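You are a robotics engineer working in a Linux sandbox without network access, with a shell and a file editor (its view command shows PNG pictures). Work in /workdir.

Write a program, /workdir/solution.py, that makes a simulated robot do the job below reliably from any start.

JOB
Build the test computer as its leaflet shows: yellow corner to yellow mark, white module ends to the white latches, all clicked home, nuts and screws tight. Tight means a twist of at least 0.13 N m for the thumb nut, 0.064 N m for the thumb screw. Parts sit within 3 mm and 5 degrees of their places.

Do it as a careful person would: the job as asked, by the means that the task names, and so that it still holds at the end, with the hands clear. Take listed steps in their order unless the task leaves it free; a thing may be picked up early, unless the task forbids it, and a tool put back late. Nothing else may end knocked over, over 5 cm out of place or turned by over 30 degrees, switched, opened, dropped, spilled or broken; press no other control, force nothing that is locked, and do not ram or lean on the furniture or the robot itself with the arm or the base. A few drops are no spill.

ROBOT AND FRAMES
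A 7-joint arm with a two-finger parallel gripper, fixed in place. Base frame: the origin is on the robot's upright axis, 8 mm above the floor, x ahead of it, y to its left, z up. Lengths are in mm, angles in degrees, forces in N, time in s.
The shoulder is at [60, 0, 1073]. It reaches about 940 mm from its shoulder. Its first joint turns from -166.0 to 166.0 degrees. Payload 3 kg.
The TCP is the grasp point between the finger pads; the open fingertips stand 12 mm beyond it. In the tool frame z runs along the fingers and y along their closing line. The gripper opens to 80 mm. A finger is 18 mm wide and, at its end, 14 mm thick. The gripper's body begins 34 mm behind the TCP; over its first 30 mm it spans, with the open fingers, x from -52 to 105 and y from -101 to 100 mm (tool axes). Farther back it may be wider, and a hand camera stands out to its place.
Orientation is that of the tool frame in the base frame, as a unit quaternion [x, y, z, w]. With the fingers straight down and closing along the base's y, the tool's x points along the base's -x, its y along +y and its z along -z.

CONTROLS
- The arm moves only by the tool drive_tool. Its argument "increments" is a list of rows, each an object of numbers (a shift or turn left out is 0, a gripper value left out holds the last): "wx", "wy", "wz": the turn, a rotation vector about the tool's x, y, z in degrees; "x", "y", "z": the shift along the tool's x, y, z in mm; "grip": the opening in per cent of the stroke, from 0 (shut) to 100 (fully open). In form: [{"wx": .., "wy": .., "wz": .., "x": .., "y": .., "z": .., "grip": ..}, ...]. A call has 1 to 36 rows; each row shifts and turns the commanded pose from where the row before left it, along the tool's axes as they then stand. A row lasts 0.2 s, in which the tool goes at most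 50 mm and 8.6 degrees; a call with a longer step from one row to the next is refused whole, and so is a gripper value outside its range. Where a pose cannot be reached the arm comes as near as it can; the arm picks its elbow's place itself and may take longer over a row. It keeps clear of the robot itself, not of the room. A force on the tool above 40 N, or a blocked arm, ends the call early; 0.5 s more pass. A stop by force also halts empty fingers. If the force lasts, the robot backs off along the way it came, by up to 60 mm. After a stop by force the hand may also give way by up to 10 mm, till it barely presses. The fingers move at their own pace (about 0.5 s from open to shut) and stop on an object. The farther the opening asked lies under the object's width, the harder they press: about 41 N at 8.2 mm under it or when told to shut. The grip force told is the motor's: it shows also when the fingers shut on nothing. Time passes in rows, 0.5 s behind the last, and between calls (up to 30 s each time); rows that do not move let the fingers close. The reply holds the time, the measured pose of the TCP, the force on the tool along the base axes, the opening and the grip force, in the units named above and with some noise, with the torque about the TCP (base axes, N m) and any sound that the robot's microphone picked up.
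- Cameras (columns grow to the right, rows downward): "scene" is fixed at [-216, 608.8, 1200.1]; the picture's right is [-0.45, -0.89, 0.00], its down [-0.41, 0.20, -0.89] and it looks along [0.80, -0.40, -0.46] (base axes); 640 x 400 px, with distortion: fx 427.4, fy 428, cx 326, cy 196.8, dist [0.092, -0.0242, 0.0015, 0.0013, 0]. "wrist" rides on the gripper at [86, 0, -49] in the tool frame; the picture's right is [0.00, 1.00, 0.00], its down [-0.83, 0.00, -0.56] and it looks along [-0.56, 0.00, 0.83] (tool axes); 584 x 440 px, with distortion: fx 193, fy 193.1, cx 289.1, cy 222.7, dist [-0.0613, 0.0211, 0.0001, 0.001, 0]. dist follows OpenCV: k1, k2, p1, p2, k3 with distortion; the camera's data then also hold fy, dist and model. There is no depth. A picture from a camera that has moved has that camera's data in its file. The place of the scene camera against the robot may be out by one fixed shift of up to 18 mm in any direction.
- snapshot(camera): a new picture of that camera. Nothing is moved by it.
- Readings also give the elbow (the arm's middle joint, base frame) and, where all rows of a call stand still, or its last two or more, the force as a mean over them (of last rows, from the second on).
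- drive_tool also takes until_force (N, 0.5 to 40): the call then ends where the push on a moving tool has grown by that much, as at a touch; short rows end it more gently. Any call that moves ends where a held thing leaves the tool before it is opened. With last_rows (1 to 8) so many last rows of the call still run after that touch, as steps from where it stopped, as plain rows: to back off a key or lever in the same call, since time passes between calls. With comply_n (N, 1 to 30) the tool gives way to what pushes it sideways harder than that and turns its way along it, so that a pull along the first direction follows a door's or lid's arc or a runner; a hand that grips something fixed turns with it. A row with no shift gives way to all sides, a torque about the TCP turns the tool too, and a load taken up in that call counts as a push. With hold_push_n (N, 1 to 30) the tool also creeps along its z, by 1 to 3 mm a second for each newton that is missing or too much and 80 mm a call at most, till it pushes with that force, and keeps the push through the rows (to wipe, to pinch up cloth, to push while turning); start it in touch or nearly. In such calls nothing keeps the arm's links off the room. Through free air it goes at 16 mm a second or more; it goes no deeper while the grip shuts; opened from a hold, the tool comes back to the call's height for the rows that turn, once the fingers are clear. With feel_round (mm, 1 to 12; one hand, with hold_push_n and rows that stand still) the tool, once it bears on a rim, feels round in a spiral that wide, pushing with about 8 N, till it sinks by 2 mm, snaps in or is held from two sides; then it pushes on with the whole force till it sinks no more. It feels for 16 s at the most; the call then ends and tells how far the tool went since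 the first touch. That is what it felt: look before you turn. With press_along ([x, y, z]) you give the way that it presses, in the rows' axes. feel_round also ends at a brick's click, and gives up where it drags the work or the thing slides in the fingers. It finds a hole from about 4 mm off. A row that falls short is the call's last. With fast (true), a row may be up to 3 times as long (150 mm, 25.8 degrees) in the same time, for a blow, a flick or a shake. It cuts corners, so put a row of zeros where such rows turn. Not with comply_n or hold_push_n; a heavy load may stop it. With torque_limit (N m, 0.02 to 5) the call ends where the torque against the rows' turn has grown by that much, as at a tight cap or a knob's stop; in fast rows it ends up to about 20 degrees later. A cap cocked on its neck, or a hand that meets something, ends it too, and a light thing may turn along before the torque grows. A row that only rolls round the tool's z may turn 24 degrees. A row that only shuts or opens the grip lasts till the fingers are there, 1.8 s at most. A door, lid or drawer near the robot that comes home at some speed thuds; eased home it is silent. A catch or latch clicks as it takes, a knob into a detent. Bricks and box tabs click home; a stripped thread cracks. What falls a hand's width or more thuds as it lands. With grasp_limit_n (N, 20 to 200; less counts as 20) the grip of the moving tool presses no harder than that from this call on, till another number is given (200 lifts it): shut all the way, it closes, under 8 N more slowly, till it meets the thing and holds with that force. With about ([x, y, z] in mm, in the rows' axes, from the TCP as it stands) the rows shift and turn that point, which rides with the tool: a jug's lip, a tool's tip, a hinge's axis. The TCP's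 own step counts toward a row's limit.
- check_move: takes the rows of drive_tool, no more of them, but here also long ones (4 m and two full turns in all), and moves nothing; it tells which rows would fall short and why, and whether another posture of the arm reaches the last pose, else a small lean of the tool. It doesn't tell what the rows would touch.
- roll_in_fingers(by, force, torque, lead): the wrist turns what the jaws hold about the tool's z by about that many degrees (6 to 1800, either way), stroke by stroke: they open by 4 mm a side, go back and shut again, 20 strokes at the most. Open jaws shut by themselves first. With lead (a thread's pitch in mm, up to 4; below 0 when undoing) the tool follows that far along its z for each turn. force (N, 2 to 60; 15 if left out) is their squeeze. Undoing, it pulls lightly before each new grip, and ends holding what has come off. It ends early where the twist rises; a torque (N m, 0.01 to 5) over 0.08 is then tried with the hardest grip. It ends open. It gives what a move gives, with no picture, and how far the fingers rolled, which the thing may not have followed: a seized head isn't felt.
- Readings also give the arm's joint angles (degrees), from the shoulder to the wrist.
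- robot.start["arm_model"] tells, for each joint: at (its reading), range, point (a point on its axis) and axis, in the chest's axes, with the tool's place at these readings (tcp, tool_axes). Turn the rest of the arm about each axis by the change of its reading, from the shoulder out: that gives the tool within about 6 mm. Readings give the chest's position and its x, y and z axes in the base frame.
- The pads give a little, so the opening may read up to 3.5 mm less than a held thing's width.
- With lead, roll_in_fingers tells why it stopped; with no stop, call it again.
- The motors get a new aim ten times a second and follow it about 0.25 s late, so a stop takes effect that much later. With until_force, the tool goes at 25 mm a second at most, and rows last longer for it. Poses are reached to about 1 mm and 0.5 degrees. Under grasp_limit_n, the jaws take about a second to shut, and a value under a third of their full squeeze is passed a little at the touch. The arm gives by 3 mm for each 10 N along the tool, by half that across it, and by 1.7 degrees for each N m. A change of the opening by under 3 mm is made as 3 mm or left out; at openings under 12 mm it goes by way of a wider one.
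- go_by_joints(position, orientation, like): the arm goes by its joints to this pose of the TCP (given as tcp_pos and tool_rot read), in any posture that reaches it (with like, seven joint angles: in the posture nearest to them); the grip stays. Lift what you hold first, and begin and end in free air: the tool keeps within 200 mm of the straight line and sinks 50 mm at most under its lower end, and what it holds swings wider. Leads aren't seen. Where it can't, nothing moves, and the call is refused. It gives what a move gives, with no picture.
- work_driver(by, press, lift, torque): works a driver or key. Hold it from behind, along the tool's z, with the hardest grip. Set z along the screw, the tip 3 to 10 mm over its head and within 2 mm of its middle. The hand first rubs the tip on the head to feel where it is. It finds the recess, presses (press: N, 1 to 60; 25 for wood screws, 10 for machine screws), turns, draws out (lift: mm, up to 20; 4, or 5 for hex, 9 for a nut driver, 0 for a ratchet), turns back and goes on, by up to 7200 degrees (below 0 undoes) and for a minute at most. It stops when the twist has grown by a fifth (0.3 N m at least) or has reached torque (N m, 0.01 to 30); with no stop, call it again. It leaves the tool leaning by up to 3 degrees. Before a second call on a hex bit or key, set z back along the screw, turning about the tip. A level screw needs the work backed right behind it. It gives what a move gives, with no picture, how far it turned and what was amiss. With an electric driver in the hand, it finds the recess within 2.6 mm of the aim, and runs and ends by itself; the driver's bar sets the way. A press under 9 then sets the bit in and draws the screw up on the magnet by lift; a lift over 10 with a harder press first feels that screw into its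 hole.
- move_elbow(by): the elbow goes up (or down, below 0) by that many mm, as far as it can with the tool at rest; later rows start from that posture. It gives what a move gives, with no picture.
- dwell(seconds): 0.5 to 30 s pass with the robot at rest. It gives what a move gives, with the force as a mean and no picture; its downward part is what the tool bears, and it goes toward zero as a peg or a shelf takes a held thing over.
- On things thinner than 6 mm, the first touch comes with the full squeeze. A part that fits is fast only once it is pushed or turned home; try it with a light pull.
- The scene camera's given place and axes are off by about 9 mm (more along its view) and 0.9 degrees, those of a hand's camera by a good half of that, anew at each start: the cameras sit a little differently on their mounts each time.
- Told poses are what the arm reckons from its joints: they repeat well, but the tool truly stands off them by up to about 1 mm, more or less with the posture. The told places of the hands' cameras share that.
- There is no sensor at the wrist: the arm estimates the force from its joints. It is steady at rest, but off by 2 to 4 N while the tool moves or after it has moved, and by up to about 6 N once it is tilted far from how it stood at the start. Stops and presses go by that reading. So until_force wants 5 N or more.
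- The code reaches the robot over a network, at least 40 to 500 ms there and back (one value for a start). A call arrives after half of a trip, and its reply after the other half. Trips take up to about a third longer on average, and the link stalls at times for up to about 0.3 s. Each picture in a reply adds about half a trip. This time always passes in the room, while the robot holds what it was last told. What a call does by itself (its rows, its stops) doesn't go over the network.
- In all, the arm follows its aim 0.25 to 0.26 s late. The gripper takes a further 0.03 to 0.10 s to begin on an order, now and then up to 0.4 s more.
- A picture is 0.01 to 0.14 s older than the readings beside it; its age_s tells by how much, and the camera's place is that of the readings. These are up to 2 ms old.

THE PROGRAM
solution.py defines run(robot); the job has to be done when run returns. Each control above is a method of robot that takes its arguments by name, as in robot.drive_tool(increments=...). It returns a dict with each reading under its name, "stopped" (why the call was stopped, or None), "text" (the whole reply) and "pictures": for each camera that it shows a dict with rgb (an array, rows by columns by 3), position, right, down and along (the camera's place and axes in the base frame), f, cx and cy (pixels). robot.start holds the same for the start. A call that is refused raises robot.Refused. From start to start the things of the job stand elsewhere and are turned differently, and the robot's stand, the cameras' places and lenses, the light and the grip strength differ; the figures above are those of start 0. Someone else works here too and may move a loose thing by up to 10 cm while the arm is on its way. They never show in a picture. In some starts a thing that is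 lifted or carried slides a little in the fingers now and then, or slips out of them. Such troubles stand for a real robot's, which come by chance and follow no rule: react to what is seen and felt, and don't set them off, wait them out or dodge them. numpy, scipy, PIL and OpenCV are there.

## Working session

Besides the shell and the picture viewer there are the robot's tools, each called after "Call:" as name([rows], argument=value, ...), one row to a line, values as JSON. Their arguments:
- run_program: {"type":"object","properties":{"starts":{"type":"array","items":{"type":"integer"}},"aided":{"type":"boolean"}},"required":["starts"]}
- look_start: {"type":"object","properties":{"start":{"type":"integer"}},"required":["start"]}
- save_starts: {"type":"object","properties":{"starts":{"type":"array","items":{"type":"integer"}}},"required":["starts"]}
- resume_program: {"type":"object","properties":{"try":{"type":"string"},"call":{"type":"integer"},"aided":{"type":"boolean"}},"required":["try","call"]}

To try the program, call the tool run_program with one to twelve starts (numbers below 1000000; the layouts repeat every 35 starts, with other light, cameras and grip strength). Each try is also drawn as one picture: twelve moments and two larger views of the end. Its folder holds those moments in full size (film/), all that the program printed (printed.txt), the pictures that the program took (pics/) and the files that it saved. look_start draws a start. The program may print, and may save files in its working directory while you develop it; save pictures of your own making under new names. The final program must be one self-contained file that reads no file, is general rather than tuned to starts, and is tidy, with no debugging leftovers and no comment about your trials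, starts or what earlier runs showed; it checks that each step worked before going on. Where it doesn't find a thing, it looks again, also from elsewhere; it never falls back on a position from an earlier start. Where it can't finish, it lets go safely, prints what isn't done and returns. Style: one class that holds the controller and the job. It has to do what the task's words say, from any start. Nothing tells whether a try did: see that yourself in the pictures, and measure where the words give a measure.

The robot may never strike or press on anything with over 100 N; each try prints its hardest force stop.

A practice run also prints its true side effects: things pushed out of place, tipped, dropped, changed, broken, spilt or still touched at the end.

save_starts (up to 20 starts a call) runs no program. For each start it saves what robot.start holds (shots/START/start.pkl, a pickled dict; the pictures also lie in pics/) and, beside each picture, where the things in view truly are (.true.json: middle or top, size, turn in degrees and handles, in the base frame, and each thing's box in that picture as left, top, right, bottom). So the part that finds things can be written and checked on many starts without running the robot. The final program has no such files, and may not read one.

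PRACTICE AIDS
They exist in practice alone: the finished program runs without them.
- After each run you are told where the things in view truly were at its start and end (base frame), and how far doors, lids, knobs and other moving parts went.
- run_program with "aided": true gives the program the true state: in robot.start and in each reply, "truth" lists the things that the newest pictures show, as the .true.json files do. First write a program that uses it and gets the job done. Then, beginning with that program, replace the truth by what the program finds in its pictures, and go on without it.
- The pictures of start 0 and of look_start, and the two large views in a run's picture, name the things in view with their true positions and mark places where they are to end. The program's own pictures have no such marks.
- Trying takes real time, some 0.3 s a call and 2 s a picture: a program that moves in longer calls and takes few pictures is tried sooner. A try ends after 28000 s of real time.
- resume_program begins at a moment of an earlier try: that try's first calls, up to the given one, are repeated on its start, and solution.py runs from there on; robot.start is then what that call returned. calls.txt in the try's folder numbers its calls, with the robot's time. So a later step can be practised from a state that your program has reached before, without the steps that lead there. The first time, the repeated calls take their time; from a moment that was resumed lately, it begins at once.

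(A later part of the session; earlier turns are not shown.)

```bash
cd /workdir; cat src/e_arm.py; cat src/d_grips.py
```

```text
class Builder:
    """The controller of the arm and its camera, and the job that they do."""

    def __init__(self, robot):
        self.robot = robot
        model = robot.start["arm_model"]
        self.shoulder = np.add(robot.start["chest position"], model["point"][0])
        self.limits = np.array(model["range"])
        self.clicked = False
        self.note(robot.start)
        self.lose_aim()
        self.mount = inverse(self.tool) @ make_view(robot.start["pictures"]["wrist"]).told
        self.mount_error = np.eye(4)
        self.gains = None
        self.covers = {}
        self.scene = None
        self.views = []
        self.board = None
        self.bench = self.tool[2, 3] - 300
        self.edge = None
        self.things = []
        self.held = None
        self.unloaded = np.zeros(3)
        self.setbacks = []
        self.todo = [list(step) for step in STEPS]

    # ------------------------------------------------------------ moving

    def note(self, reply):
        self.reading = reply
        self.tool = pose(Rotation.from_quat(reply["tool_rot"]).as_matrix(), reply["tcp_pos"])
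        self.opening = reply["opening"]
        self.clicked |= any(sound in str(reply.get("heard")) for sound in ("snap", "click"))
        return reply

    def lose_aim(self):
        self.aim, self.aim_doubt = self.tool, np.diag(spread(1.0, 0.5) ** 2)

    def rows_for(self, poses, opening=None):
        """The rows that lead through the poses, and the commanded pose at their end; the jaws open late."""
        aim, rows = self.aim, []
        for goal in poses:
            step = step_of(inverse(aim) @ goal)
            step = np.round(np.r_[step[:3], np.degrees(step[3:])], 1)
            aim = aim @ nudge(np.r_[step[:3], np.radians(step[3:])])
            rows.append(dict(zip(("x", "y", "z", "wx", "wy", "wz"), step.tolist())))
            if opening is not None and (opening < self.opening or len(rows) >= len(poses) // 2):
                rows[-1]["grip"] = float(np.clip(opening / 0.8, 0, 100))
        return rows, aim

    def drive(self, poses, opening=None, **options):
        """Sends one row for each pose and keeps track of the commanded pose."""
        for first in range(0, len(poses), 36):
            rows, aim = self.rows_for(poses[first:first + 36], opening)
            carried = adjoint(inverse(aim) @ self.aim)
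            self.note(self.robot.drive_tool(increments=rows, **options))
            self.aim, self.aim_doubt = aim, carried @ self.aim_doubt @ carried.T
            if self.reading["stopped"]:
                self.lose_aim()
                raise RuntimeError(self.reading["stopped"])
            if self.held and self.opening < 0.4 * self.held.width:
                raise RuntimeError(f"the {self.held.kind} slipped")

    def glide(self, *goals, stride=45, opening=None, rest=1, **options):
        """Moves in straight lines through free air; the pose reached tells more about the commanded one."""
        self.drive(subdivide([self.aim, *goals], stride) + [goals[-1]] * rest, opening, **options)
        distance, angle = apart(self.aim, self.tool)
        if distance > 12 or angle > 3:
            self.lose_aim()
            raise RuntimeError("the arm fell short")
        doubt = self.aim_doubt + np.diag(spread(0.05, 0.01) ** 2)
        gain = doubt @ np.linalg.inv(doubt + np.diag(spread(0.32, 0.2) ** 2))
        self.aim = self.aim @ nudge(gain @ step_of(inverse(self.aim) @ self.tool))
        self.aim_doubt = doubt - gain @ doubt
        if apart(self.aim, self.tool)[0] > 1.2:
            self.lose_aim()

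    def settle(self, goal, **options):
        """Moves to a pose nearby, as exactly as the arm can."""
        for _ in range(3):
            self.glide(goal, **options)
            distance, angle = apart(goal, self.tool)
            if distance < 0.8 and angle < 0.5:
                return

    def approach(self, goal):
        """Goes the last stretch to a pose among things, ever more slowly, and stops at a touch."""
        distance = apart(self.aim, goal)[0]
        near = between(goal, self.aim, min(1.0, 9 / max(distance, 1.0)))
        self.glide(near, *subdivide([near, goal], 2), stride=6, until_force=10)
        if apart(goal, self.tool)[0] > 0.8:
            self.settle(goal, until_force=10)

    def posture(self, tool, bearable=60):
        """A comfortable posture for a tool pose, or None."""
        found = postures(tool, self.shoulder, self.limits)
        strain = (np.abs(found.swivel) + 6 * np.maximum(12 - found.slack, 0)
                  + np.maximum(np.abs(found.joints[:, 3:5]) - (155, 75), 0) @ (6, 1.5))
        if len(strain) == 0 or strain.min() > bearable:
            return None
        best = np.argmin(strain)
        upright = turn(unit(found.wrist[best] - self.shoulder), -np.clip(found.swivel[best], -15, 15))
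        return Record(joints=found.joints[best], wrist=found.wrist[best], strain=strain[best],
                      elbow=self.shoulder + carry(upright, found.elbow[best] - self.shoulder))

    def room(self, shape, frame, limit, ignore=()):
        """How far a shape is from the things on the bench, up to a limit."""
        for thing in self.things:
            if thing.frame is not None and thing is not self.held and not any(thing is each for each in ignore):
                limit = gap(shape, frame, thing.shape, thing.frame, limit)
        return limit

    def lowest(self, tool, opening):
        return carry(tool, outline(hand_shape(opening)))[:, 2].min()

    def off_bench(self, points):
        """How far the nearest of some points is from the bench, above it or in front of its edge."""
        distances = points[:, 2] - self.bench
        if self.edge is not None:
            distances = np.maximum(distances, (self.edge[:3, 3] - points) @ self.edge[:3, 1])
        return distances.min()

    def clearance(self, tool, opening, limit=20.0, ignore=()):
        """How far the hand is from the bench and what is on it, up to a limit."""
        hand = hand_shape(opening)
        return self.room(hand, tool, min(limit, self.off_bench(carry(tool, outline(hand)))), ignore)

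    def reachable(self, tool, daring=0.0):
        """Whether the arm can take a tool pose with its wrist and elbow clear of the room."""
        found = self.posture(tool, 60 + 2 * daring)
        if found is None:
            return False
        joints = np.array([found.wrist, found.elbow, (found.wrist + found.elbow) / 2])
        return self.off_bench(joints) > 90 - daring and all(
            self.room(SHAPES["joint"], shift(*joint), 1.0) > -daring for joint in joints)

    def cruising(self, tool, lift=0.0):
        """A pose, raised till the hand and what it holds are above all that stands on the bench."""
        low = self.lowest(tool, self.opening)
        if self.held:
            low = min(low, carry(tool @ self.held.grip, outline(self.held.shape))[:, 2].min())
        return shift(z=max(0, self.bench + CRUISE + lift - low)) @ tool

    def route(self, goal, backs, lift, bulge):
        """A way to a pose that leads back along the tool, up, round the shoulder with a bulge, down and in."""
        start, end = self.aim @ shift(z=-backs[0]), goal @ shift(z=-backs[1])
        first = to_polar(self.shoulder, start, self.reading["joint angles"])
        last = to_polar(self.shoulder, end, self.posture(goal).joints)
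        shares = np.linspace(0, 1, 41)[:, None]
        values = first + shares * (last - first) + np.minimum(1, 3 * np.sin(np.pi * shares)) * bulge
        cruise = [self.cruising(from_polar(self.shoulder, each), lift) for each in values]
        path, kept = subdivide([self.aim, start, *cruise, end, goal], 7, 1.3), [self.aim]
        for tool, following in zip(path, path[1:]):
            if max(np.divide(apart(kept[-1], following), (44, 7.7))) > 1:
                kept.append(tool)
        return kept[1:] + [goal]

    def ways(self, goal):
        """Ways to a pose, ever more roundabout."""
        distance, angle = apart(self.aim, goal)
        if distance < 110 and angle < 40:
            yield subdivide([self.aim, goal], 25)
        chance = np.random.default_rng(len(self.setbacks))
        for scale in np.minimum(1, np.sqrt(np.arange(90) / 20)):
            yield self.route(goal, np.maximum(chance.uniform(-60, 120, 2), 0) * scale, chance.uniform(0, 100) * scale,
                             chance.normal(size=6) * (10, 70, 0, 18, 18, 20) * scale)

    def free(self, tool, opening, limit=18.0):
        room = self.clearance(tool, opening, limit)
        return self.room(self.held.shape, tool @ self.held.grip, room) if self.held else room

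    def raise_elbow(self):
        """Turning the tool lets the elbow sag; this puts it back up."""
        found = self.posture(self.aim)
        if found is None or found.elbow[2] - self.reading["elbow"][2] > 15:
            with contextlib.suppress(self.robot.Refused):
                self.note(self.robot.move_elbow(by=300))

    def follow(self, path, opening):
        """Follows a path as far as the arm can, leg by leg; tells whether it got to the end."""
        while path:
            short = self.robot.check_move(increments=self.rows_for(path[:34])[0]).get("would fall short")
            count = int(re.search(r"\d+", short).group()) - 3 if short else 34
            if short: say("SHORT", len(path), short[:150])  # DEVX
            if count < 3:
                return False
            leg, path = path[:count], path[count:]
            self.glide(*leg, opening=None if path and (opening or 0) > self.opening else opening, rest=2)
            self.raise_elbow()
        return True

    def find_way(self, goal, opening):
        """Tries one free way to a pose after another, with less and less room to spare."""
        for count, path in enumerate(self.ways(goal)):
            narrow = self.opening if opening is None else min(opening, self.opening)
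            ends = min(self.free(self.aim, narrow), self.free(goal, narrow))
            needed = min(ends - 0.3, ends * (0.6 - count / 200))
            if (all(self.reachable(tool, 8 + count / 6) for tool in path[:-1])
                    and all(self.free(tool, narrow) > needed for tool in subdivide([self.aim, *path], 23))):
                if count > 3: say("WAY", count)  # DEVX
                if self.follow(path, opening):
                    return True
        return False

    def travel(self, goal, opening=None):
        """Goes to a pose anywhere over the bench, if need be by way of a fresh posture."""
        if self.posture(goal) is None or not (
                self.find_way(goal, opening) or (self.go_home() and self.find_way(goal, opening))):
            raise RuntimeError("a pose is out of reach")
        if apart(goal, self.tool)[0] > 1.5:
            self.glide(goal)

    def home(self):
        """A pose high over the bench."""
        bearing = np.clip(heading(self.aim[:3, 3] - self.shoulder), -20, 70)
        return from_polar(self.shoulder, (bearing, 480, self.shoulder[2], 0, 0, -45))

    def go_home(self):
        """Goes home, and there into a comfortable posture."""
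        say("GO HOME")  # DEVX
        home = self.home()
        if not self.find_way(home, None):
            return False
        with contextlib.suppress(self.robot.Refused):
            self.note(self.robot.go_by_joints(position=home[:3, 3].tolist(), like=self.posture(home).joints.tolist(),
                                              orientation=Rotation.from_matrix(home[:3, :3]).as_quat().tolist()))
            self.lose_aim()
        return True
# ---------------------------------------------------------------- grips

TIP, FINGER_WIDTH, HOVER, SLACK, SHUT = 12.0, 18.0, 38.0, 3.4, 0.15
FIT, MOVE = "fit", "move"
AROUND = [turn(Z, yaw)[:3, 0] for yaw in range(0, 180, 30)]
LEANS = (0, -15, 15, -30, 30, -45, 45)


def pinches(use, point, closing, along, width, beyond, leans=(0,), spare=14.0, cost=0.0):
    """Grips on a point of a thing, from both sides, whose fingertips end a little beyond that point.

    Each lean turns the tool about the closing line. use tells whether the part can be fitted so, or only moved.
    """
    grips = []
    for lean, roll in itertools.product(leans, (0, 180)):
        slope, side = np.tan(np.radians(abs(lean))), np.copysign(1, lean)
        chord = min(beyond * (slope + 1 / (slope + 1e-9)), FINGER_WIDTH * np.hypot(1, slope))
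        tool = (pose(axes_from(along, np.cross(closing, along)), point)
                @ shift(side * (beyond * slope - chord / 2), 0, beyond) @ turn(Y, lean)
                @ shift(side * FINGER_WIDTH / 2, 0, -TIP) @ turn(Z, roll))
        grips.append(Record(use=use, tool=tool, width=width, opening=min(width + spare, 80.0), cost=cost))
    return grips


def card_grips(kind):
    """A card is fitted by its faces; lying, it is moved by its edges, its tab or its bracket."""
    top = SHAPES[kind].high[0, 2]
    middle, width, upper = (-5.95, 13.5, 56.8) if kind == "graphics card" else (0.0, 1.6, top)
    grips = [grip for depth, spare, cost in ((8, 12, 0), (5.5, 12, 25), (5.5, 6, 40))
             for grip in pinches(FIT, (middle, 0, upper - depth), X, -Z, width, depth, (0, -15, 15), spare, cost)]
    for grip in grips:
        grip.cost += 40 * (grip.tool[1, 0] > 0) + 200 * abs(grip.tool[1, 2])
    for along in (X, -X):
        for y, (beyond, spare, cost) in itertools.product((20, 32, 0, 54, -20), ((7, 14, 0), (3.2, 14, 15), (2.2, 7, 50))):
            foot = 7.0 * (y > 42)
            grips += pinches(MOVE, (0, y, (foot + top) / 2), Z, along, top - foot, beyond, LEANS[:5], spare,
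                             cost + abs(y - 20))
        grips += pinches(MOVE, (0, -36, top / 2), Z, along, top, 1.7, LEANS, 8, 160)
        grips += pinches(MOVE, (0, 90, 68.25), Z, along, 1.5, 5, LEANS, 10, 70)
        for z in (53, 40, 27, 17):
            grips += pinches(MOVE, (-6 * along[0], 77.75, z), Y, along, 1.5, 4, (0, -7, 7, *LEANS[1:5]), 8, 110)
    return grips


def sink_grips():
    """Far out, the heat sink is taken with the hand askew."""
    grips = pinches(FIT, (0, 0, 27), Y, -Z, 56, 8, spare=10)
    for (x, z), skew in itertools.product(((0, 26), (-15, 28), (15, 28), (-29, 30), (29, 30)), (0, -7, 7, -13, 13)):
        for grip in pinches(MOVE, (x, 0, z), Y, -Z, 56, 36 - z, LEANS, 16, 3 * abs(x) + 8 * abs(skew)):
            grip.tool = grip.tool @ turn(X, skew)
            grips.append(grip)
    return grips + [grip for y in (-44, 44) for grip in pinches(MOVE, (0, y, 5.2), X, -Z, 21.5, 4.2, LEANS, cost=150)]


def module_grips():
    grips = [grip for lean in LEANS[:5]
             for grip in pinches(FIT, (0, 0, 34), X, -Z, 6, 3.8 + abs(lean) / 6, (lean,), 6, 3 * abs(lean))]
    return grips + [grip for along, y in itertools.product((X, -X), (0, -25, 25, -50, 50))
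                    for grip in pinches(MOVE, (0, y, 19), Z, along, 38, 2.3, LEANS[:5], cost=abs(y))]


def stick_grips():
    grips = pinches(FIT, (0, 0, 36), Y, -Z, 8.4, 8, spare=10) + pinches(FIT, (0, 0, 36), X, -Z, 17.3, 8, cost=20)
    for side, (closing, along, width, beyond) in itertools.product((-1, 1), ((X, Y, 17.3, 3.4), (Y, X, 8.4, 7.3))):
        grips += pinches(FIT, (0, 0, 33), closing, side * along, width, beyond, (-49, 49), cost=20)
        for z, spare in itertools.product((28, 40, 16, 47), (14, 6)):
            grips += pinches(MOVE, (0, 0, z), closing, side * along, width, beyond, LEANS, spare, 3 * abs(z - 28) + 70 - 5 * spare)
        grips += pinches(MOVE, (0, 0, 22.2), Z, side * along, 44.4, beyond, LEANS[:5], 10, 90)
    return grips


def knob_grips(kind, head, middle):
    """Grips on a thumb nut or screw: from above, aslant so that it can be set upright, and any that move it.

    One that stands on its head is taken higher up. Far out, just the near rim of its two ends is pinched.
    """
    length, beyond = SHAPES[kind].size[2], head / 2 - 1.2

    def across(angle, leans, spare, cost):
        closing, centre = turn(X, angle)[:3, 1], Z * (middle if abs(angle) < 45 else length / 2)
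        points = outline(SHAPES[kind]) - centre
        span = points[np.abs(points @ np.cross(closing, X)) < FINGER_WIDTH / 2] @ closing
        return pinches(MOVE, centre + closing * (span.max() + span.min()) / 2, closing, X, np.ptp(span), beyond,
                       leans, spare, cost + {0: 0, 90: 20}.get(angle, 70))

    grips = [grip for closing in AROUND for grip in pinches(FIT, (0, 0, middle), closing, -Z, head, length - middle - 1.5)]
    grips += pinches(FIT, (0, 0, middle), Y, X, head, beyond, (49, 44))
    for angle, (spare, cost) in itertools.product((0, -20, 20, -35, 35, -55, 55, -72, 72, 90), ((14, 0), (6, 60))):
        grips += across(angle, (0, -14, 14, -26, 26, -37, 37, -48, 48, -58, 58), spare, cost)
    for grip in across(0, (-35, -45, -55), 14, 40):
        grip.tool[2, 3] = length - 1 - np.abs(grip.tool[2, :3]) @ (FINGER_WIDTH / 2, 0, TIP)
        grips.append(grip)
    for angle, short, skew in itertools.product((90, -76, 76), (0.3, 0.45, 0.57), (0, -4, 4)):
        for grip in across(angle, (-36, 36, -45, 45), 10, 100 + 180 * short + 5 * abs(skew)):
            back = short * head * unit(grip.tool[:3, 2] * (0, 1, 1)) + X * abs(skew) / 3
            grip.tool = shift(*-back) @ grip.tool @ turn(X, skew)
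            grips.append(grip)
    return grips


GRIPS = {
    "processor": [grip for closing in (X, Y) for beyond, cost in ((2.2, 0), (1.2, 30))
                  for grip in pinches(FIT, (0, 0, 1.5), closing, -Z, 37.5, beyond, spare=9, cost=cost)],
    "heat sink": sink_grips(),
    "cooler fan": [grip for closing, width in ((X, 60), (Y, 50)) for use, leans in ((FIT, (0,)), (MOVE, LEANS[1:]))
                   for grip in pinches(use, (0, 0, 9), closing, -Z, width, 6, leans, 10)],
    "memory module": module_grips(),
    "boot stick": stick_grips(),
    "thumb nut": knob_grips("thumb nut", 17.7, 23),
    "thumb screw": knob_grips("thumb screw", 13.5, 19.2),
    **{kind: card_grips(kind) for kind in CARD_SLOTS},
}
GRIPS = {kind: [grip for grip in sorted(grips, key=lambda grip: grip.cost)
                if gap(SHAPES[kind], np.eye(4), hand_shape(grip.opening), grip.tool, 1.0) > 0.3]
         for kind, grips in GRIPS.items()}


def lying(kind, tilt):
    """The pose in which a card or module lies on one of its sides."""
    frames = resting(kind, *(tilt @ turn(Z, pitch) for pitch in np.arange(-4, 4.1, 0.2)))
    return min(frames, key=lambda frame: carry(frame, SHAPES[kind].middle)[2])


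RESTS = {kind: [lying(kind, tilt) for tilt in FLAT] if kind in CARD_SLOTS or kind == "memory module" else TRAITS[kind].rests
         for kind in GRIPS}


def settled(kind, frame, level):
    """The nearest pose in which a part rests on a level."""
    rest = max(RESTS[kind], key=lambda rest: rest[2, 2] * frame[2, 2] + (
        np.sqrt(abs((1 - rest[2, 2] ** 2) * (1 - frame[2, 2] ** 2))) if kind in THREADS else rest[2, :2] @ frame[2, :2]))
    axis = 2 if abs(rest[2, 2]) < 0.5 else 0
    middle = carry(frame, SHAPES[kind].middle)
    return shift(*middle[:2], level) @ turn(Z, heading(frame[:, axis]) - heading(rest[:, axis])) @ rest


def on_its_head(thing):
    return thing.kind in THREADS and thing.frame[2, 2] < -0.7


def overhanging(kind):
    """Poses, from the bench's front edge, in which a card or module lies with just a grip's depth over it."""
    grip = max((grip for grip in GRIPS[kind] if grip.use == FIT), key=lambda grip: grip.tool[2, 3])
    tips = carry(grip.tool, [(side * FINGER_WIDTH / 2, 0, TIP) for side in (-1, 1)])
    frames = []
    for flat, skew in itertools.product(RESTS[kind], (0, -12, 12, -24, 24)):
        frame = turn(Z, skew - 90 - heading(flat[:, 2])) @ flat
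        frame = shift(-carry(frame, tips)[:, 0].mean(), -carry(frame, tips)[:, 1].max() - 3) @ frame
        if frame[1, 1] > -0.01:
            frames.append(frame)
    return frames


# How a part goes in. Heights over its seat: to come in at, at which it meets it and at which it stops. Then how far
# it has to sink to be surely in, how far aside the rim can be felt, how many places to try, the push in N,
# the half length of a slot, and the turn after which it fits again.
ENTRIES = {kind: Record(**dict(zip("high mouth stop sunk rim tries push half symmetry".split(), values))) for kind, values in {
    "processor": (25, 2.0, 0, 1.3, 0, 13, 5, 0, 360), "heat sink": (36, 17, 0, 14, 0, 19, 6, 0, 180),
    "cooler fan": (25, 5, 0, 2.7, 0, 13, 32, 0, 180), "boot stick": (35, 10.4, 0, 1.2, 3.5, 13, 32, 0, 180),
    "thumb nut": (40, 14.0, 5.0, 6.5, 4, 25, 5, 0, 20), "thumb screw": (40, 7.7, 4.9, 2.2, 6.5, 35, 4, 0, 20),
    "memory module": (45, 7, 0, 0, 0, 0, 32, 66.5, 360),
    **{kind: (75, 7, 0.5, 0, 0, 0, 32, 42, 360) for kind in CARD_SLOTS}}.items()}

# How a thread is done up: the height of the hand over the seat, the jaws' opening, the turn in one go, the turn
# right after setting it on (both nuts are run down before either is tightened, so the heat sink stays level),
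# and the twists in N m that it must and that it should get.
THREADS = {"thumb nut": Record(height=34.8, opening=24, stroke=56, run=2128, twists=(0.145, 0.175)),
           "thumb screw": Record(height=27.5, opening=24, stroke=900, run=3600, twists=(0.085, 0.11))}

# The leaflet's steps, as kinds of parts and their places; within a step the kinds may come in any order.
STEPS = [[("processor", SOCKET)], [("heat sink", SINK_SEAT)], [("thumb nut", (x, y, 15.0)) for x, y in STUDS],
         [("cooler fan", FAN_SEAT)], [("memory module", slot) for slot in MODULE_SLOTS], list(CARD_SLOTS.items()),
         [("thumb screw", (x, y, 64.7)) for x, y in SCREW_HOLES], [("boot stick", PORT)]]
```

```bash
cd /workdir; cat src/f_sight.py; cat src/d_finding.py
```

```text
    # ------------------------------------------------------------ seeing

    def prepare(self, picture, on_hand=True):
        """A picture as a view, with the camera's true place and the parts that the hand hides."""
        view = make_view(picture)
        if on_hand:
            view.eye, view.tool = view.told @ self.mount_error, view.told @ inverse(self.mount)
            view.gains = view.gains if self.gains is None else self.gains
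            key = round(self.opening), *np.round(self.mount_error[:3, 3], 1)
            if key not in self.covers:
                ahead = [solid for solid in hand_shape(self.opening).solids if solid.high[0] < 60]
                self.covers[key] = cover_of(view, make_shape(ahead), view.tool)
            view.cover = self.covers[key]
        elif self.scene:
            view.eye, view.gains = self.scene.eye, self.scene.gains
            view.cover = cover_of(view, hand_shape(self.opening), self.tool)
        return view

    def snap(self, camera="wrist"):
        return self.prepare(self.robot.snapshot(camera=camera)["pictures"][camera], camera == "wrist")

    def viewpoint(self, target, way, distance, leans=(0, -20, -38, 20), rolls=range(-195, 110, 15), ideal=22):
        """The nearest tool pose whose camera sees the target from the given side, well clear of the fingers."""
        bearing = heading(target - self.shoulder)
        now = to_polar(self.shoulder, self.aim, self.reading["joint angles"])[5]
        homeward = unit(self.shoulder + 250 * Z - target)
        options = []
        for lean, roll, (share, farther) in itertools.product(
                leans, rolls, ((0, 1), (0, 1.2), (0, 1.45), (0.3, 1.2), (0.5, 1.6), (0.7, 2.2))):
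            toward = unit((1 - share) * unit(np.asarray(way, float)) + share * homeward)
            tool = from_polar(self.shoulder, (bearing, 0, 0, 0, lean, roll))
            tool[:3, 3] = target + toward * distance * farther - tool[:3, :3] @ self.mount[:3, 3]
            right, down, along = -toward @ (tool @ self.mount)[:3, :3]
            above, aside = np.degrees(np.arctan2([-down, abs(right)], along))
            if -12 < above < 37 and aside < 35 and self.lowest(tool, 80) > self.bench + 85:
                cost = abs(roll - now) + 2 * abs(above - ideal) + 1.5 * aside + 500 * share + 300 * farther
                options.append((cost, len(options), tool))
        least, best = np.inf, None
        for cost, _, tool in sorted(options):
            found = cost < least and self.posture(tool)
            cost += 5 * max(found.strain - 15, 0) if found else np.inf
            if cost < least and all(map(self.reachable, (tool, shift(*-12 * homeward) @ tool))) and self.free(tool, 80) > 15:
                least, best = cost, tool
        return best

    def look(self, target, way=Z, distance=150.0, **wishes):
        tool = self.viewpoint(np.asarray(target, float), way, distance, **wishes)
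        if tool is None:
            return []
        self.travel(tool, None if self.held else 80)
        return [self.snap()]

    def spot_board(self, views):
        """The likeliest pose of the board, which faces the robot, in these views."""
        guesses = []
        for view in views:
            for pixel in blobs(cv2.blur(likeness(colours(view, all_pixels(view, 1)), "teal"), (13, 13)) > 0.2, 300)[:3]:
                for drop in range(190, 440, 25):
                    place = on_level(view, pixel, self.shoulder[2] - drop)
                    if norm(place[:2] - self.shoulder[:2]) < 800:
                        guesses += [shift(*place) @ turn(Z, heading(place) - yaw) for yaw in range(15, 166, 10)]
        found = search_shape(views, SHAPES["board"], guesses, spread(15, (0, 0, 6)), rounds=14) if guesses else []
        return found[0] if found and found[0].share > 0.1 else None

    def set_board(self, frame):
        """Takes a pose for the board, and for what is known to stand round it."""
        self.board, self.bench, self.things = frame, frame[2, 3] + BENCH, []
        self.add("board", frame).fitted = True
        self.add("backdrop", frame @ BACKDROP)

    def white_balance(self, views):
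        """Takes the bench round the board for grey."""
        ring = [(x, y, BENCH) for x in range(-200, 201, 10) for y in range(-200, 220, 10) if y < -145 or y > 190]
        greys = []
        for view in views:
            points = carry(self.board, ring)
            points = points[in_sight(view, points, [screen(SHAPES["board"], self.board)], 3.0)]
            greys.append(sample(view.image, project(view, points))[:, :3])
        for view in views:
            view.gains = np.float32(0.55 / np.median(np.vstack(greys), axis=0))
        return views[0].gains

    def find_board(self):
        """Finds the board, and on it the true place of the hand's camera."""
        height = self.tool[2, 3]
        views = [self.prepare(self.robot.start["pictures"][name], name == "wrist") for name in ("scene", "wrist")]
        for bearing in (None, 30, -20, 75, -65):
            if bearing is not None:
                self.travel(from_polar(self.shoulder, (bearing, 430, height, 0, 0, 0)))
                views = [self.snap()]
            found = self.spot_board(views)
            self.bench, self.things = height - 300, []
            if found is None:
                continue
            place = found.frame[:3, 3] - self.shoulder
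            views = views[-1:]
            for inward, roll in ((110, 0), (0, -35)):
                self.travel(from_polar(self.shoulder, (heading(place), norm(place[:2]) - inward,
                                                       min(height, found.frame[2, 3] + 240), 0, 0, roll)))
                views.append(self.snap())
            self.set_board(found.frame)
            self.gains = self.white_balance(views)
            found = self.spot_board(views)
            if found is not None and found.share > 0.35 and self.calibrate(views[1:], found.frame):
                return
        raise RuntimeError("the board was not found")

    def calibrate(self, views, frame):
        """Looks at the board from all round; tells whether the pictures agree."""
        shape = SHAPES["board"]
        self.set_board(fit_shape(views[-1:], shape, frame, spread(20, (0.01, 0.01, 5)), reaches=(10, 7, 5, 3, 2))[0])
        score = 0.0
        for roll, way in ((-80, (0.1, -0.1, 1)), (-110, (-0.5, -0.3, 1)), (-180, (0, -0.25, 1)), (-170, (0, 0.35, 1)),
                          (0, (0, -0.55, 1)), (10, (0, 0.1, 1)), (85, (0.1, -0.3, 1))):
            views += self.look(self.board[:3, 3], self.board[:3, :3] @ way, 215, rolls=(roll,), ideal=12)
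            frame, self.mount_error, score = fit_mount(views, shape, self.board, self.mount_error, (12, 8, 5, 3))
            self.set_board(frame)
        self.gains = self.white_balance(views)
        frame, self.mount_error, score = fit_mount(views, shape, self.board, self.mount_error, (3, 2, 1.5))
        self.set_board(frame)
        self.views = views
        return score > 0.15

    def calibrate_scene(self):
        """Finds the true place of the scene camera from the board in its first picture."""
        view = make_view(self.robot.start["pictures"]["scene"])
        self.white_balance([view])
        frame = search_shape([view], SHAPES["board"], [self.board], spread(12, 0.1), rounds=14)[0].frame
        frame, score = fit_shape([view], SHAPES["board"], frame, spread(10, 0.9), reaches=(6, 4, 3, 2, 1.5))
        view.eye = self.board @ inverse(frame) @ view.eye
        self.scene = view if score > 0.15 else None
        say("scene", round(score, 2), fmt(inverse(self.board) @ frame))  # DEVX

    def follow_board(self, views):
        """Checks in fresh views that the board is where it was; if not, all that is fitted has gone with it."""
        frame, _ = fit_shape(views, SHAPES["board"], self.board, spread((4, 4, 0.01), (*LEVEL, 1.5)),
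                             reaches=(8, 5, 3, 2), screens=self.screens(self.things[0]))
        distance, angle = apart(frame, self.board)
        if distance > 0.8 or angle > 0.3:
            say("BOARD MOVED", fmt(inverse(self.board) @ frame))  # DEVX
            for thing in self.things:
                thing.frame = frame @ inverse(self.board) @ thing.frame if thing.fitted else thing.frame
            self.board = frame

    def survey(self):
        """Pictures of the whole work area."""
        views = []
        for x, y in ((-100, -160), (-250, -120), (-400, -110), (-420, 60), (-330, 200), (-205, 60), (-120, 190),
                     (110, 190), (290, 170), (430, 120), (410, -70), (230, -110)):
            views += self.look(carry(self.board, (x, y, BENCH)), Z, 230, ideal=5, rolls=range(-30, 31, 15)) or self.look(
                carry(self.board, (x, y, BENCH)), Z, 230)
        return views

    def add(self, kind, frame=None):
        self.things.append(Record(kind=kind, shape=SHAPES[kind], frame=frame, merit=0.0, fitted=False, askew=False,
                                  doubted=False, tight=False, place=None, mishaps=0))
        return self.things[-1]

    def screens(self, *but):
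        return [screen(thing.shape, thing.frame) for thing in self.things
                if thing.frame is not None and thing.kind not in ("other work", "pedestal")
                and not any(thing is each for each in (self.held, *but))]

    def sightings(self, thing, views, near=None, within=170):
        """Poses that the views suggest for a thing, anywhere on the bench or near a place; the likeliest first."""
        kind, manners = thing.kind, {False, thing.askew}
        mates = [other for other in self.things if other is thing or {kind, other.kind} in NESTED]
        overlap = -min(3.0, 0.3 * thing.shape.size.min())

        def rated(found, askew, wedged=False):
            room = 0.0 if wedged else self.room(thing.shape, found.frame, 1.0, mates)
            room = min(room, 2 + carry(found.frame, outline(thing.shape))[:, 2].min() - self.bench + 5 * (kind in CARD_SLOTS))
            found.merit *= (room > overlap) * (0.85 if askew else 1)
            return found

        for frame in self.hunches(thing):
            guesses = [(each, thing.askew) for each in [frame] + twins(kind, frame)]
            guesses += [(settled(kind, frame, self.bench), False)] if thing.askew else []
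            yield max((rated(judge(views, kind, each, leeway(kind, askew) / 2, self.screens(thing), (8, 5, 3, 2, 1.5)), askew, askew)
                       for each, askew in guesses), key=lambda each: each.merit)
        xs, ys = np.arange(-550, 520, 3.0), np.arange(-205, 320, 3.0)
        if near is not None:
            x, y, _ = np.clip(carry(inverse(self.board), near), (-550, -205, 0), (520, 320, 0))
            xs, ys = xs[np.abs(xs - x) < within], ys[np.abs(ys - y) < within]

        def on_top_of(bases, rise, manners):
            screens = self.screens(thing, *bases)
            grid = carry(self.board, np.stack(np.meshgrid(xs, ys, BENCH + rise), axis=-1)[:, :, 0])
            for place in spots(views, kind, "white" if bases and kind == "processor" else TRAITS[kind].paint, grid, screens):
                if not bases or any(gap(thing.shape, shift(*place), base.shape, base.frame, 20.0) < 20 for base in bases):
                    yield max((rated(identify(views, kind, place, self.bench + rise, leeway(kind, askew), screens), askew)
                               for askew in manners), key=lambda each: each.merit)

        searches = [on_top_of([], 0, manners)]
        if thing.askew:
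            stands = [other for other in self.things if other.kind in STANDS and other.frame is not None]
            searches += [on_top_of(self.things[:1], -BENCH, manners), on_top_of(stands, 12, [True])]
        for each in itertools.zip_longest(*searches):
            yield from filter(None, each)

    def seek(self, thing, views, near=None, tries=4, within=170):
        """The best of the first few sightings."""
        best = Record(frame=None, merit=0.0)
        for count, found in enumerate(itertools.islice(self.sightings(thing, views, near, within), tries if views else 0)):
            best = max(best, found, key=lambda each: each.merit)
            if best.merit > max(1.0 - 0.1 * count, 0.75):
                break
        return best

    def hunches(self, thing):
        """Poses worth a try: where a thing was last seen, and cards and their rack together."""
        frames = [] if thing.frame is None else [thing.frame]
        for other in self.things:
            if other.frame is not None and other.kind == "card rack" and thing.kind in RACK_SLOTS:
                frames += [other.frame @ turn(Z, yaw) @ shift(*RACK_SLOTS[thing.kind]) for yaw in (0, 180)]
            if other.frame is not None and other.kind in RACK_SLOTS and thing.kind == "card rack" and other.frame[2, 2] > 0.9:
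                level = shift(*other.frame[:2, 3], self.bench) @ turn(Z, heading(other.frame[:, 1]) - 90)
                frames.append(level @ shift(x=-RACK_SLOTS[other.kind][0]))
        return frames

    def take_stock(self, views):
        """Finds the parts, and what stands round them; what was found first helps with the rest."""
        shape, doubt = SHAPES["leaflet"], spread((40, 40, 0.5), (*LEVEL, 6))
        nearest = sorted(views, key=lambda view: -sharpness(view, (self.board @ BACKDROP)[:3, 3]))[:5]
        fits = [fit_shape(nearest, shape, self.board @ shift(x, y + 250) @ turn(Z, yaw) @ shift(y=-250) @ BACKDROP, doubt,
                          reaches=(14, 8, 4, 2), screens=self.screens()[:1])
                for x in (-40, 0, 40) for y in (-45, -15, 15) for yaw in (-5, 5)]
        edge = self.board @ FRONT_EDGE
        self.edge = fit_shape([view for view in views if (inverse(edge) @ view.eye)[1, 3] < 155], SHAPES["bench"], edge,
                              spread((0.01, 20, 0.01), (*LEVEL, 3)), anchor=edge, reaches=(10, 6, 3, 2))[0]
        self.things[1:] = []
        self.add("pedestal", shift(*self.shoulder))
        self.add("flanks", self.board @ BACKDROP)
        self.add("other work", self.board @ shift(z=BENCH))
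        self.add("leaflet", max(fits, key=lambda fit: fit[1])[0])
        wanted = [self.add(kind) for kind in STOCK]
        for thing in wanted:
            found = self.seek(thing, views, tries=6)
            if found.merit > 0.4:
                thing.frame, thing.merit = found.frame, found.merit
        for thing in wanted:
            frame = thing.frame
            if thing.merit < (0.8 if thing.kind in GROUPS else 0.5) and thing.kind not in GRIPS and not self.examine(thing):
                if thing.kind in GROUPS:
                    raise LookupError(f"no sight of the {thing.kind}")
                thing.frame = frame
        self.unpack()

    def unpack(self):
        """Tells apart the things that were found together with their stands."""
        for group in [thing for thing in self.things if thing.kind in GROUPS]:
            self.things = [thing for thing in self.things if thing is not group]
            for kind, offset in GROUPS[group.kind]:
                self.add(kind, None if group.frame is None else group.frame @ shift(*offset))

    def close_views(self, place, size):
        """Pictures of a place from above and from two sides."""
        inward = unit(np.r_[(self.shoulder - place)[:2], 0])
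        sideward = np.cross(Z, inward)
        views = []
        for way in (Z + 0.1 * inward, Z + 0.6 * sideward + 0.3 * inward, Z - 0.6 * sideward + 0.3 * inward):
            views += self.look(place, way, 120 + 0.25 * size, ideal=15)
        return views

    def leads(self, thing):
        """Poses at which to look for a thing: where it was, round about there, then all over the bench."""
        last = thing.frame
        if last is not None:
            yield last
            place = carry(last, thing.shape.middle)
            found = self.seek(thing, self.close_views(place, 300), place, tries=8)
            if found.merit > 0.3:
                yield found.frame
        for fresh in (False, True):
            self.views = self.survey() if fresh else self.views
            found = sorted(itertools.islice(self.sightings(thing, self.views), 14), key=lambda each: -each.merit)
            yield from (each.frame for each in found[:4] if each.merit > 0.15)

    def likelier(self, thing, found, views):
        """The pose found for a thing, or its resting pose on the bench if that fits about as well."""
        if thing.kind in GRIPS and (thing.askew or thing.kind in CARD_SLOTS):
            level = judge(views, thing.kind, settled(thing.kind, found.frame, self.bench),
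                          spread((3, 3, 0.3), (*LEVEL, 6)), self.screens(thing))
            say("level", round(level.merit, 2), np.round(apart(level.frame, found.frame), 1))  # DEVX
            if level.merit > (0.9 if thing.askew else 0.8) * found.merit:
                thing.askew = False
                return level.frame
        return found.frame

    def examine(self, thing):
        """Takes close pictures of a thing and fits its pose; returns the pictures, or none if it is not found."""
        for frame in self.leads(thing):
            for _ in range(3):
                thing.frame, place = frame, carry(frame, thing.shape.middle)
                views = self.close_views(place, thing.shape.size.max())
                found = self.seek(thing, views, place, within=120)
                say("close", thing.kind, round(found.merit, 2), found.frame is not None and fmt(inverse(self.board) @ found.frame))  # DEVX
                if found.merit < 0.6:
                    break
                frame = found.frame
                if norm(carry(frame, thing.shape.middle) - place) < 25:
                    thing.frame, thing.merit = self.likelier(thing, found, views), found.merit
                    return views
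            thing.frame = None
        return []
# ---------------------------------------------------------------- finding things

def joined(members):
    """One shape from kinds and their offsets."""
    return make_shape([Record(**{**vars(solid), "low": solid.low + offset, "high": solid.high + offset})
                       for kind, offset in members for solid in SHAPES[kind].solids], 3)


GROUPS = {"modules in their tray": [("module tray", (0, 0, 0))] + [("memory module", (x, 0, 6)) for x in (-39, -13, 13, 39)],
          "processor on its stand": [("processor stand", (0, 0, 0)), ("processor", (0, 0, 13))],
          "stick in its stand": [("stick stand", (0, 0, 0)), ("boot stick", (0, 0, 5))]}
SHAPES.update({name: joined(members) for name, members in GROUPS.items()})


def resting(kind, *tilts):
    """The poses in which a thing with these tilts touches a level at zero, under its middle."""
    frames = [tilt @ shift(*-SHAPES[kind].middle) for tilt in tilts or [np.eye(4)]]
    return [shift(z=-carry(frame, outline(SHAPES[kind]))[:, 2].min()) @ frame for frame in frames]


def traits(kind, paint, radius, usual, *tilts):
    """How a thing is found: as a spot of a paint and radius, in a resting pose, with about the usual merit."""
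    return kind, Record(paint=paint, radius=radius, usual=usual, rests=resting(kind, *tilts))


UPRIGHT, ON_HEAD, FLAT = np.eye(4), turn(X, 180), (turn(Y, 90), turn(Y, -90))
CARD_TILTS = (UPRIGHT, *FLAT, turn(Y, 55), turn(Y, -55))
TRAITS = dict([
    traits("label feeder", "black", 35, 0.2), traits("modules in their tray", "blue", 35, 0.1),
    traits("stick in its stand", "orange", 6, 0.18), traits("cooler fan", "copper", 14, 0.3),
    traits("screw stand", "pink", 14, 0.45), traits("card rack", "pink", 35, 0.25),
    traits("graphics card", "red", 20, 0.16, *CARD_TILTS), traits("sound card", "yellow", 20, 0.19, *CARD_TILTS),
    traits("network card", "green", 18, 0.11, *CARD_TILTS), traits("processor on its stand", "any", 16, 0.08),
    traits("heat sink", "fins", 22, 0.13), traits("thumb nut", "yellow", 6, 0.18, FLAT[0], UPRIGHT, ON_HEAD),
    traits("thumb screw", "nickel", 6, 0.17, FLAT[0], ON_HEAD), traits("processor", "any", 16, 0.1),
    traits("memory module", "blue", 16, 0.11, UPRIGHT, *FLAT),
    traits("boot stick", "orange", 7, 0.18, turn(X, 90), turn(Y, 90), ON_HEAD)])
STOCK = ["label feeder", "modules in their tray", "stick in its stand", "cooler fan", "screw stand", "graphics card",
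         "card rack", "sound card", "network card", "processor on its stand", "heat sink"] + 2 * ["thumb nut"] + 3 * ["thumb screw"]
NESTED = [{"card rack", kind} for kind in CARD_SLOTS] + [
    {"module tray", "memory module"}, {"stick stand", "boot stick"}, {"screw stand", "thumb screw"}]
STANDS = ["card rack", "module tray", "screw stand", "stick stand", "processor stand"]
LEVEL = (1e-3, 1e-3)


def sharpness(view, points):
    """How well a view shows these places on the bench: best from near and from straight above."""
    toward = view.eye[:3, 3] - points
    return (toward[..., 2] / norm(toward)) ** 3 * (200 / norm(toward)) ** 2


def best_views(views, kind, place, screens):
    count = 5 if kind in CARD_SLOTS else 3
    ring = place + np.array([Z / 2, X, -X, Y, -Y]) * (TRAITS[kind].radius + 6)
    worth = [sharpness(view, place) * np.mean(in_sight(view, ring, screens)) ** 2 for view in views]
    return [views[k] for k in np.argsort(worth)[::-1][:count] if worth[k] > 0.08 * max(worth)]


def spots(views, kind, paint, grid, screens):
    """Places of a level grid (3 mm wide) where the views show a paint of a thing and none of the screens."""
    trait = TRAITS[kind]
    points = grid.reshape(-1, 3) + Z * carry(trait.rests[0], SHAPES[kind].middle)[2] * 1.3
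    weights, values = np.zeros((2, len(views), len(points)), np.float32)
    for view, weight, value in zip(views, weights, values):
        sharp = sharpness(view, points)
        index = np.flatnonzero(sharp > 0.03)
        pixels = project(view, points[index])
        weight[index] = sharp[index] ** (0.3 if kind in CARD_SLOTS else 1) * (free_range(view, pixels) > 500)
        value[index] = showing(colours(view, pixels), paint)
    hot = np.sum(weights * values, 0) > 0.1 * np.sum(weights, 0)
    for view, weight in zip(views, weights):
        index = np.flatnonzero(hot & (weight > 0))
        weight[index] *= in_sight(view, points[index], screens, 3.0, 0.5)
    votes = (hot * np.sum(weights * values, 0) / (np.sum(weights, 0) + 0.08)).reshape(grid.shape[:2])
    votes, around = (cv2.GaussianBlur(votes, (0, 0), trait.radius / share) for share in (4.5, 1.5))
    votes -= around * (paint in ("nickel", "any"))
    peaks = np.flatnonzero((votes == ndimage.maximum_filter(votes, 2 * (trait.radius // 3) + 5)) & (votes > 0.08))
    return points[peaks[np.argsort(-votes.ravel()[peaks])]]


def surroundings(views, shape, frame, paint, screens):
    """The share of a band round a shape's outline that shows a paint; on other things it counts half."""
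    values = []
    for view in views:
        middle = carry(frame, shape.middle)
        facing = pose(axes_from(middle - view.eye[:3, 3], view.eye[:3, 0]), middle)
        points = carry(frame, outline(shape))
        ways = carry(facing, [(np.cos(angle), np.sin(angle), 0) for angle in np.arange(24) * np.pi / 12]) - middle
        corners = points[np.argmax(points @ ways.T, axis=0)] + 9 * ways
        band = np.vstack([corners + share * (np.roll(corners, 1, axis=0) - corners) for share in (0, 0.25, 0.5, 0.75)])
        band = band[free_range(view, project(view, band)) > 500]
        bare = in_sight(view, band, screens, 3.0, -90.0)
        values.append(showing(colours(view, project(view, band)), paint) * np.where(bare, 1, 0.5))
    return np.sum(np.concatenate(values)) / (sum(map(len, values)) + 10)


def telling_views(views, shape, frame, screens):
    """The views that show most of a shape, the best first."""
    worth = []
    for view in views:
        toward = view.eye[:3, 3] - carry(frame, shape.middle)
        worth.append(exposed(view, shape, frame[None], screens)[1].sum() * toward[2] / norm(toward) ** 3)
    return [views[k] for k in np.argsort(worth)[::-1] if worth[k] > 0.12 * max(max(worth), 1e-9)]


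def judge(views, kind, frame, doubt, screens, reaches=(5, 3, 2, 1.5)):
    """Fits a thing from a guessed pose; a merit of about 1 tells that its edges and paints then agree."""
    shape, trait = SHAPES[kind], TRAITS[kind]
    views = telling_views(views, shape, frame, screens)[:7]
    if not views:
        return Record(frame=frame, merit=0.0)
    frame, score = fit_shape(views[:4], shape, frame, doubt, reaches=reaches, screens=screens)
    share = agreement(views, shape, frame[None], screens)[1][0]
    spill = surroundings(views[:3], shape, frame, trait.paint, screens)
    return Record(frame=frame, merit=score * ((0.5 + share / 2) * (1 - spill)) ** 2 / trait.usual)


def leeway(kind, askew=False):
    """How far a resting thing may be from a guessed pose."""
    size = SHAPES[kind].size.max()
    if kind in CARD_SLOTS or (kind == "memory module" and askew):
        return spread((8, 8, 3), (6, 6, 8))
    return spread(size / 10, 8) if askew else spread((size / 14, size / 14, 0.4), (*LEVEL, 8))


def twins(kind, frame):
    """Poses in which a thing looks much the same."""
    flips, middle = [], SHAPES[kind].middle
    if kind in CARD_SLOTS:
        flips, middle = [turn(axis, 180) for axis in (X, Y, Z)], (SHAPES[kind].low[0] + SHAPES[kind].high[0]) / 2
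    elif "processor" in kind:
        flips = [turn(Z, angle) for angle in (90, 180, 270)]
    elif kind in ("heat sink", "cooler fan"):
        flips = [turn(Z, 90)] + [shift(*5 * way) for way in (X, -X, Y, -Y)]
    elif "module" in kind:
        flips = [turn(Z, 180)]
    elif kind == "boot stick":
        flips, middle = [turn(X, 180)], (SHAPES[kind].low[0] + SHAPES[kind].high[0]) / 2
    return [frame @ shift(*middle) @ flip @ shift(*-middle) for flip in flips]


def identify(views, kind, place, level, doubt, screens):
    """The best pose for a thing that rests on a level near a place."""
    size, span = SHAPES[kind].size.max(), TRAITS[kind].radius // 17
    offsets = list(itertools.product(np.arange(-span, span + 1) * 21, repeat=2))
    found, chosen = [], best_views(views, kind, place, screens)
    for rest in TRAITS[kind].rests:
        turned = [turn(Z, yaw) @ rest for yaw in range(0, 360, 15)]
        guesses = [shift(place[0] + x, place[1] + y, level + 5 * (doubt[2] > 1)) @ each
                   for each in turned for x, y in offsets]
        found += search_shape(chosen, SHAPES[kind], guesses, doubt, keep=7 if size < 30 else 3)
    found = [judge(views, kind, each.frame, doubt, screens) for each in sorted(found, key=lambda each: -each.share)[:7 if size < 30 else 5]]
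    best = max(found, key=lambda each: each.merit)
    if best.merit > 0.15:
        found += [judge(views, kind, frame, doubt, screens, (8, 5, 3, 2, 1.5))
                  for frame in [best.frame] + twins(kind, best.frame)]
    return max(found, key=lambda each: each.merit)
```

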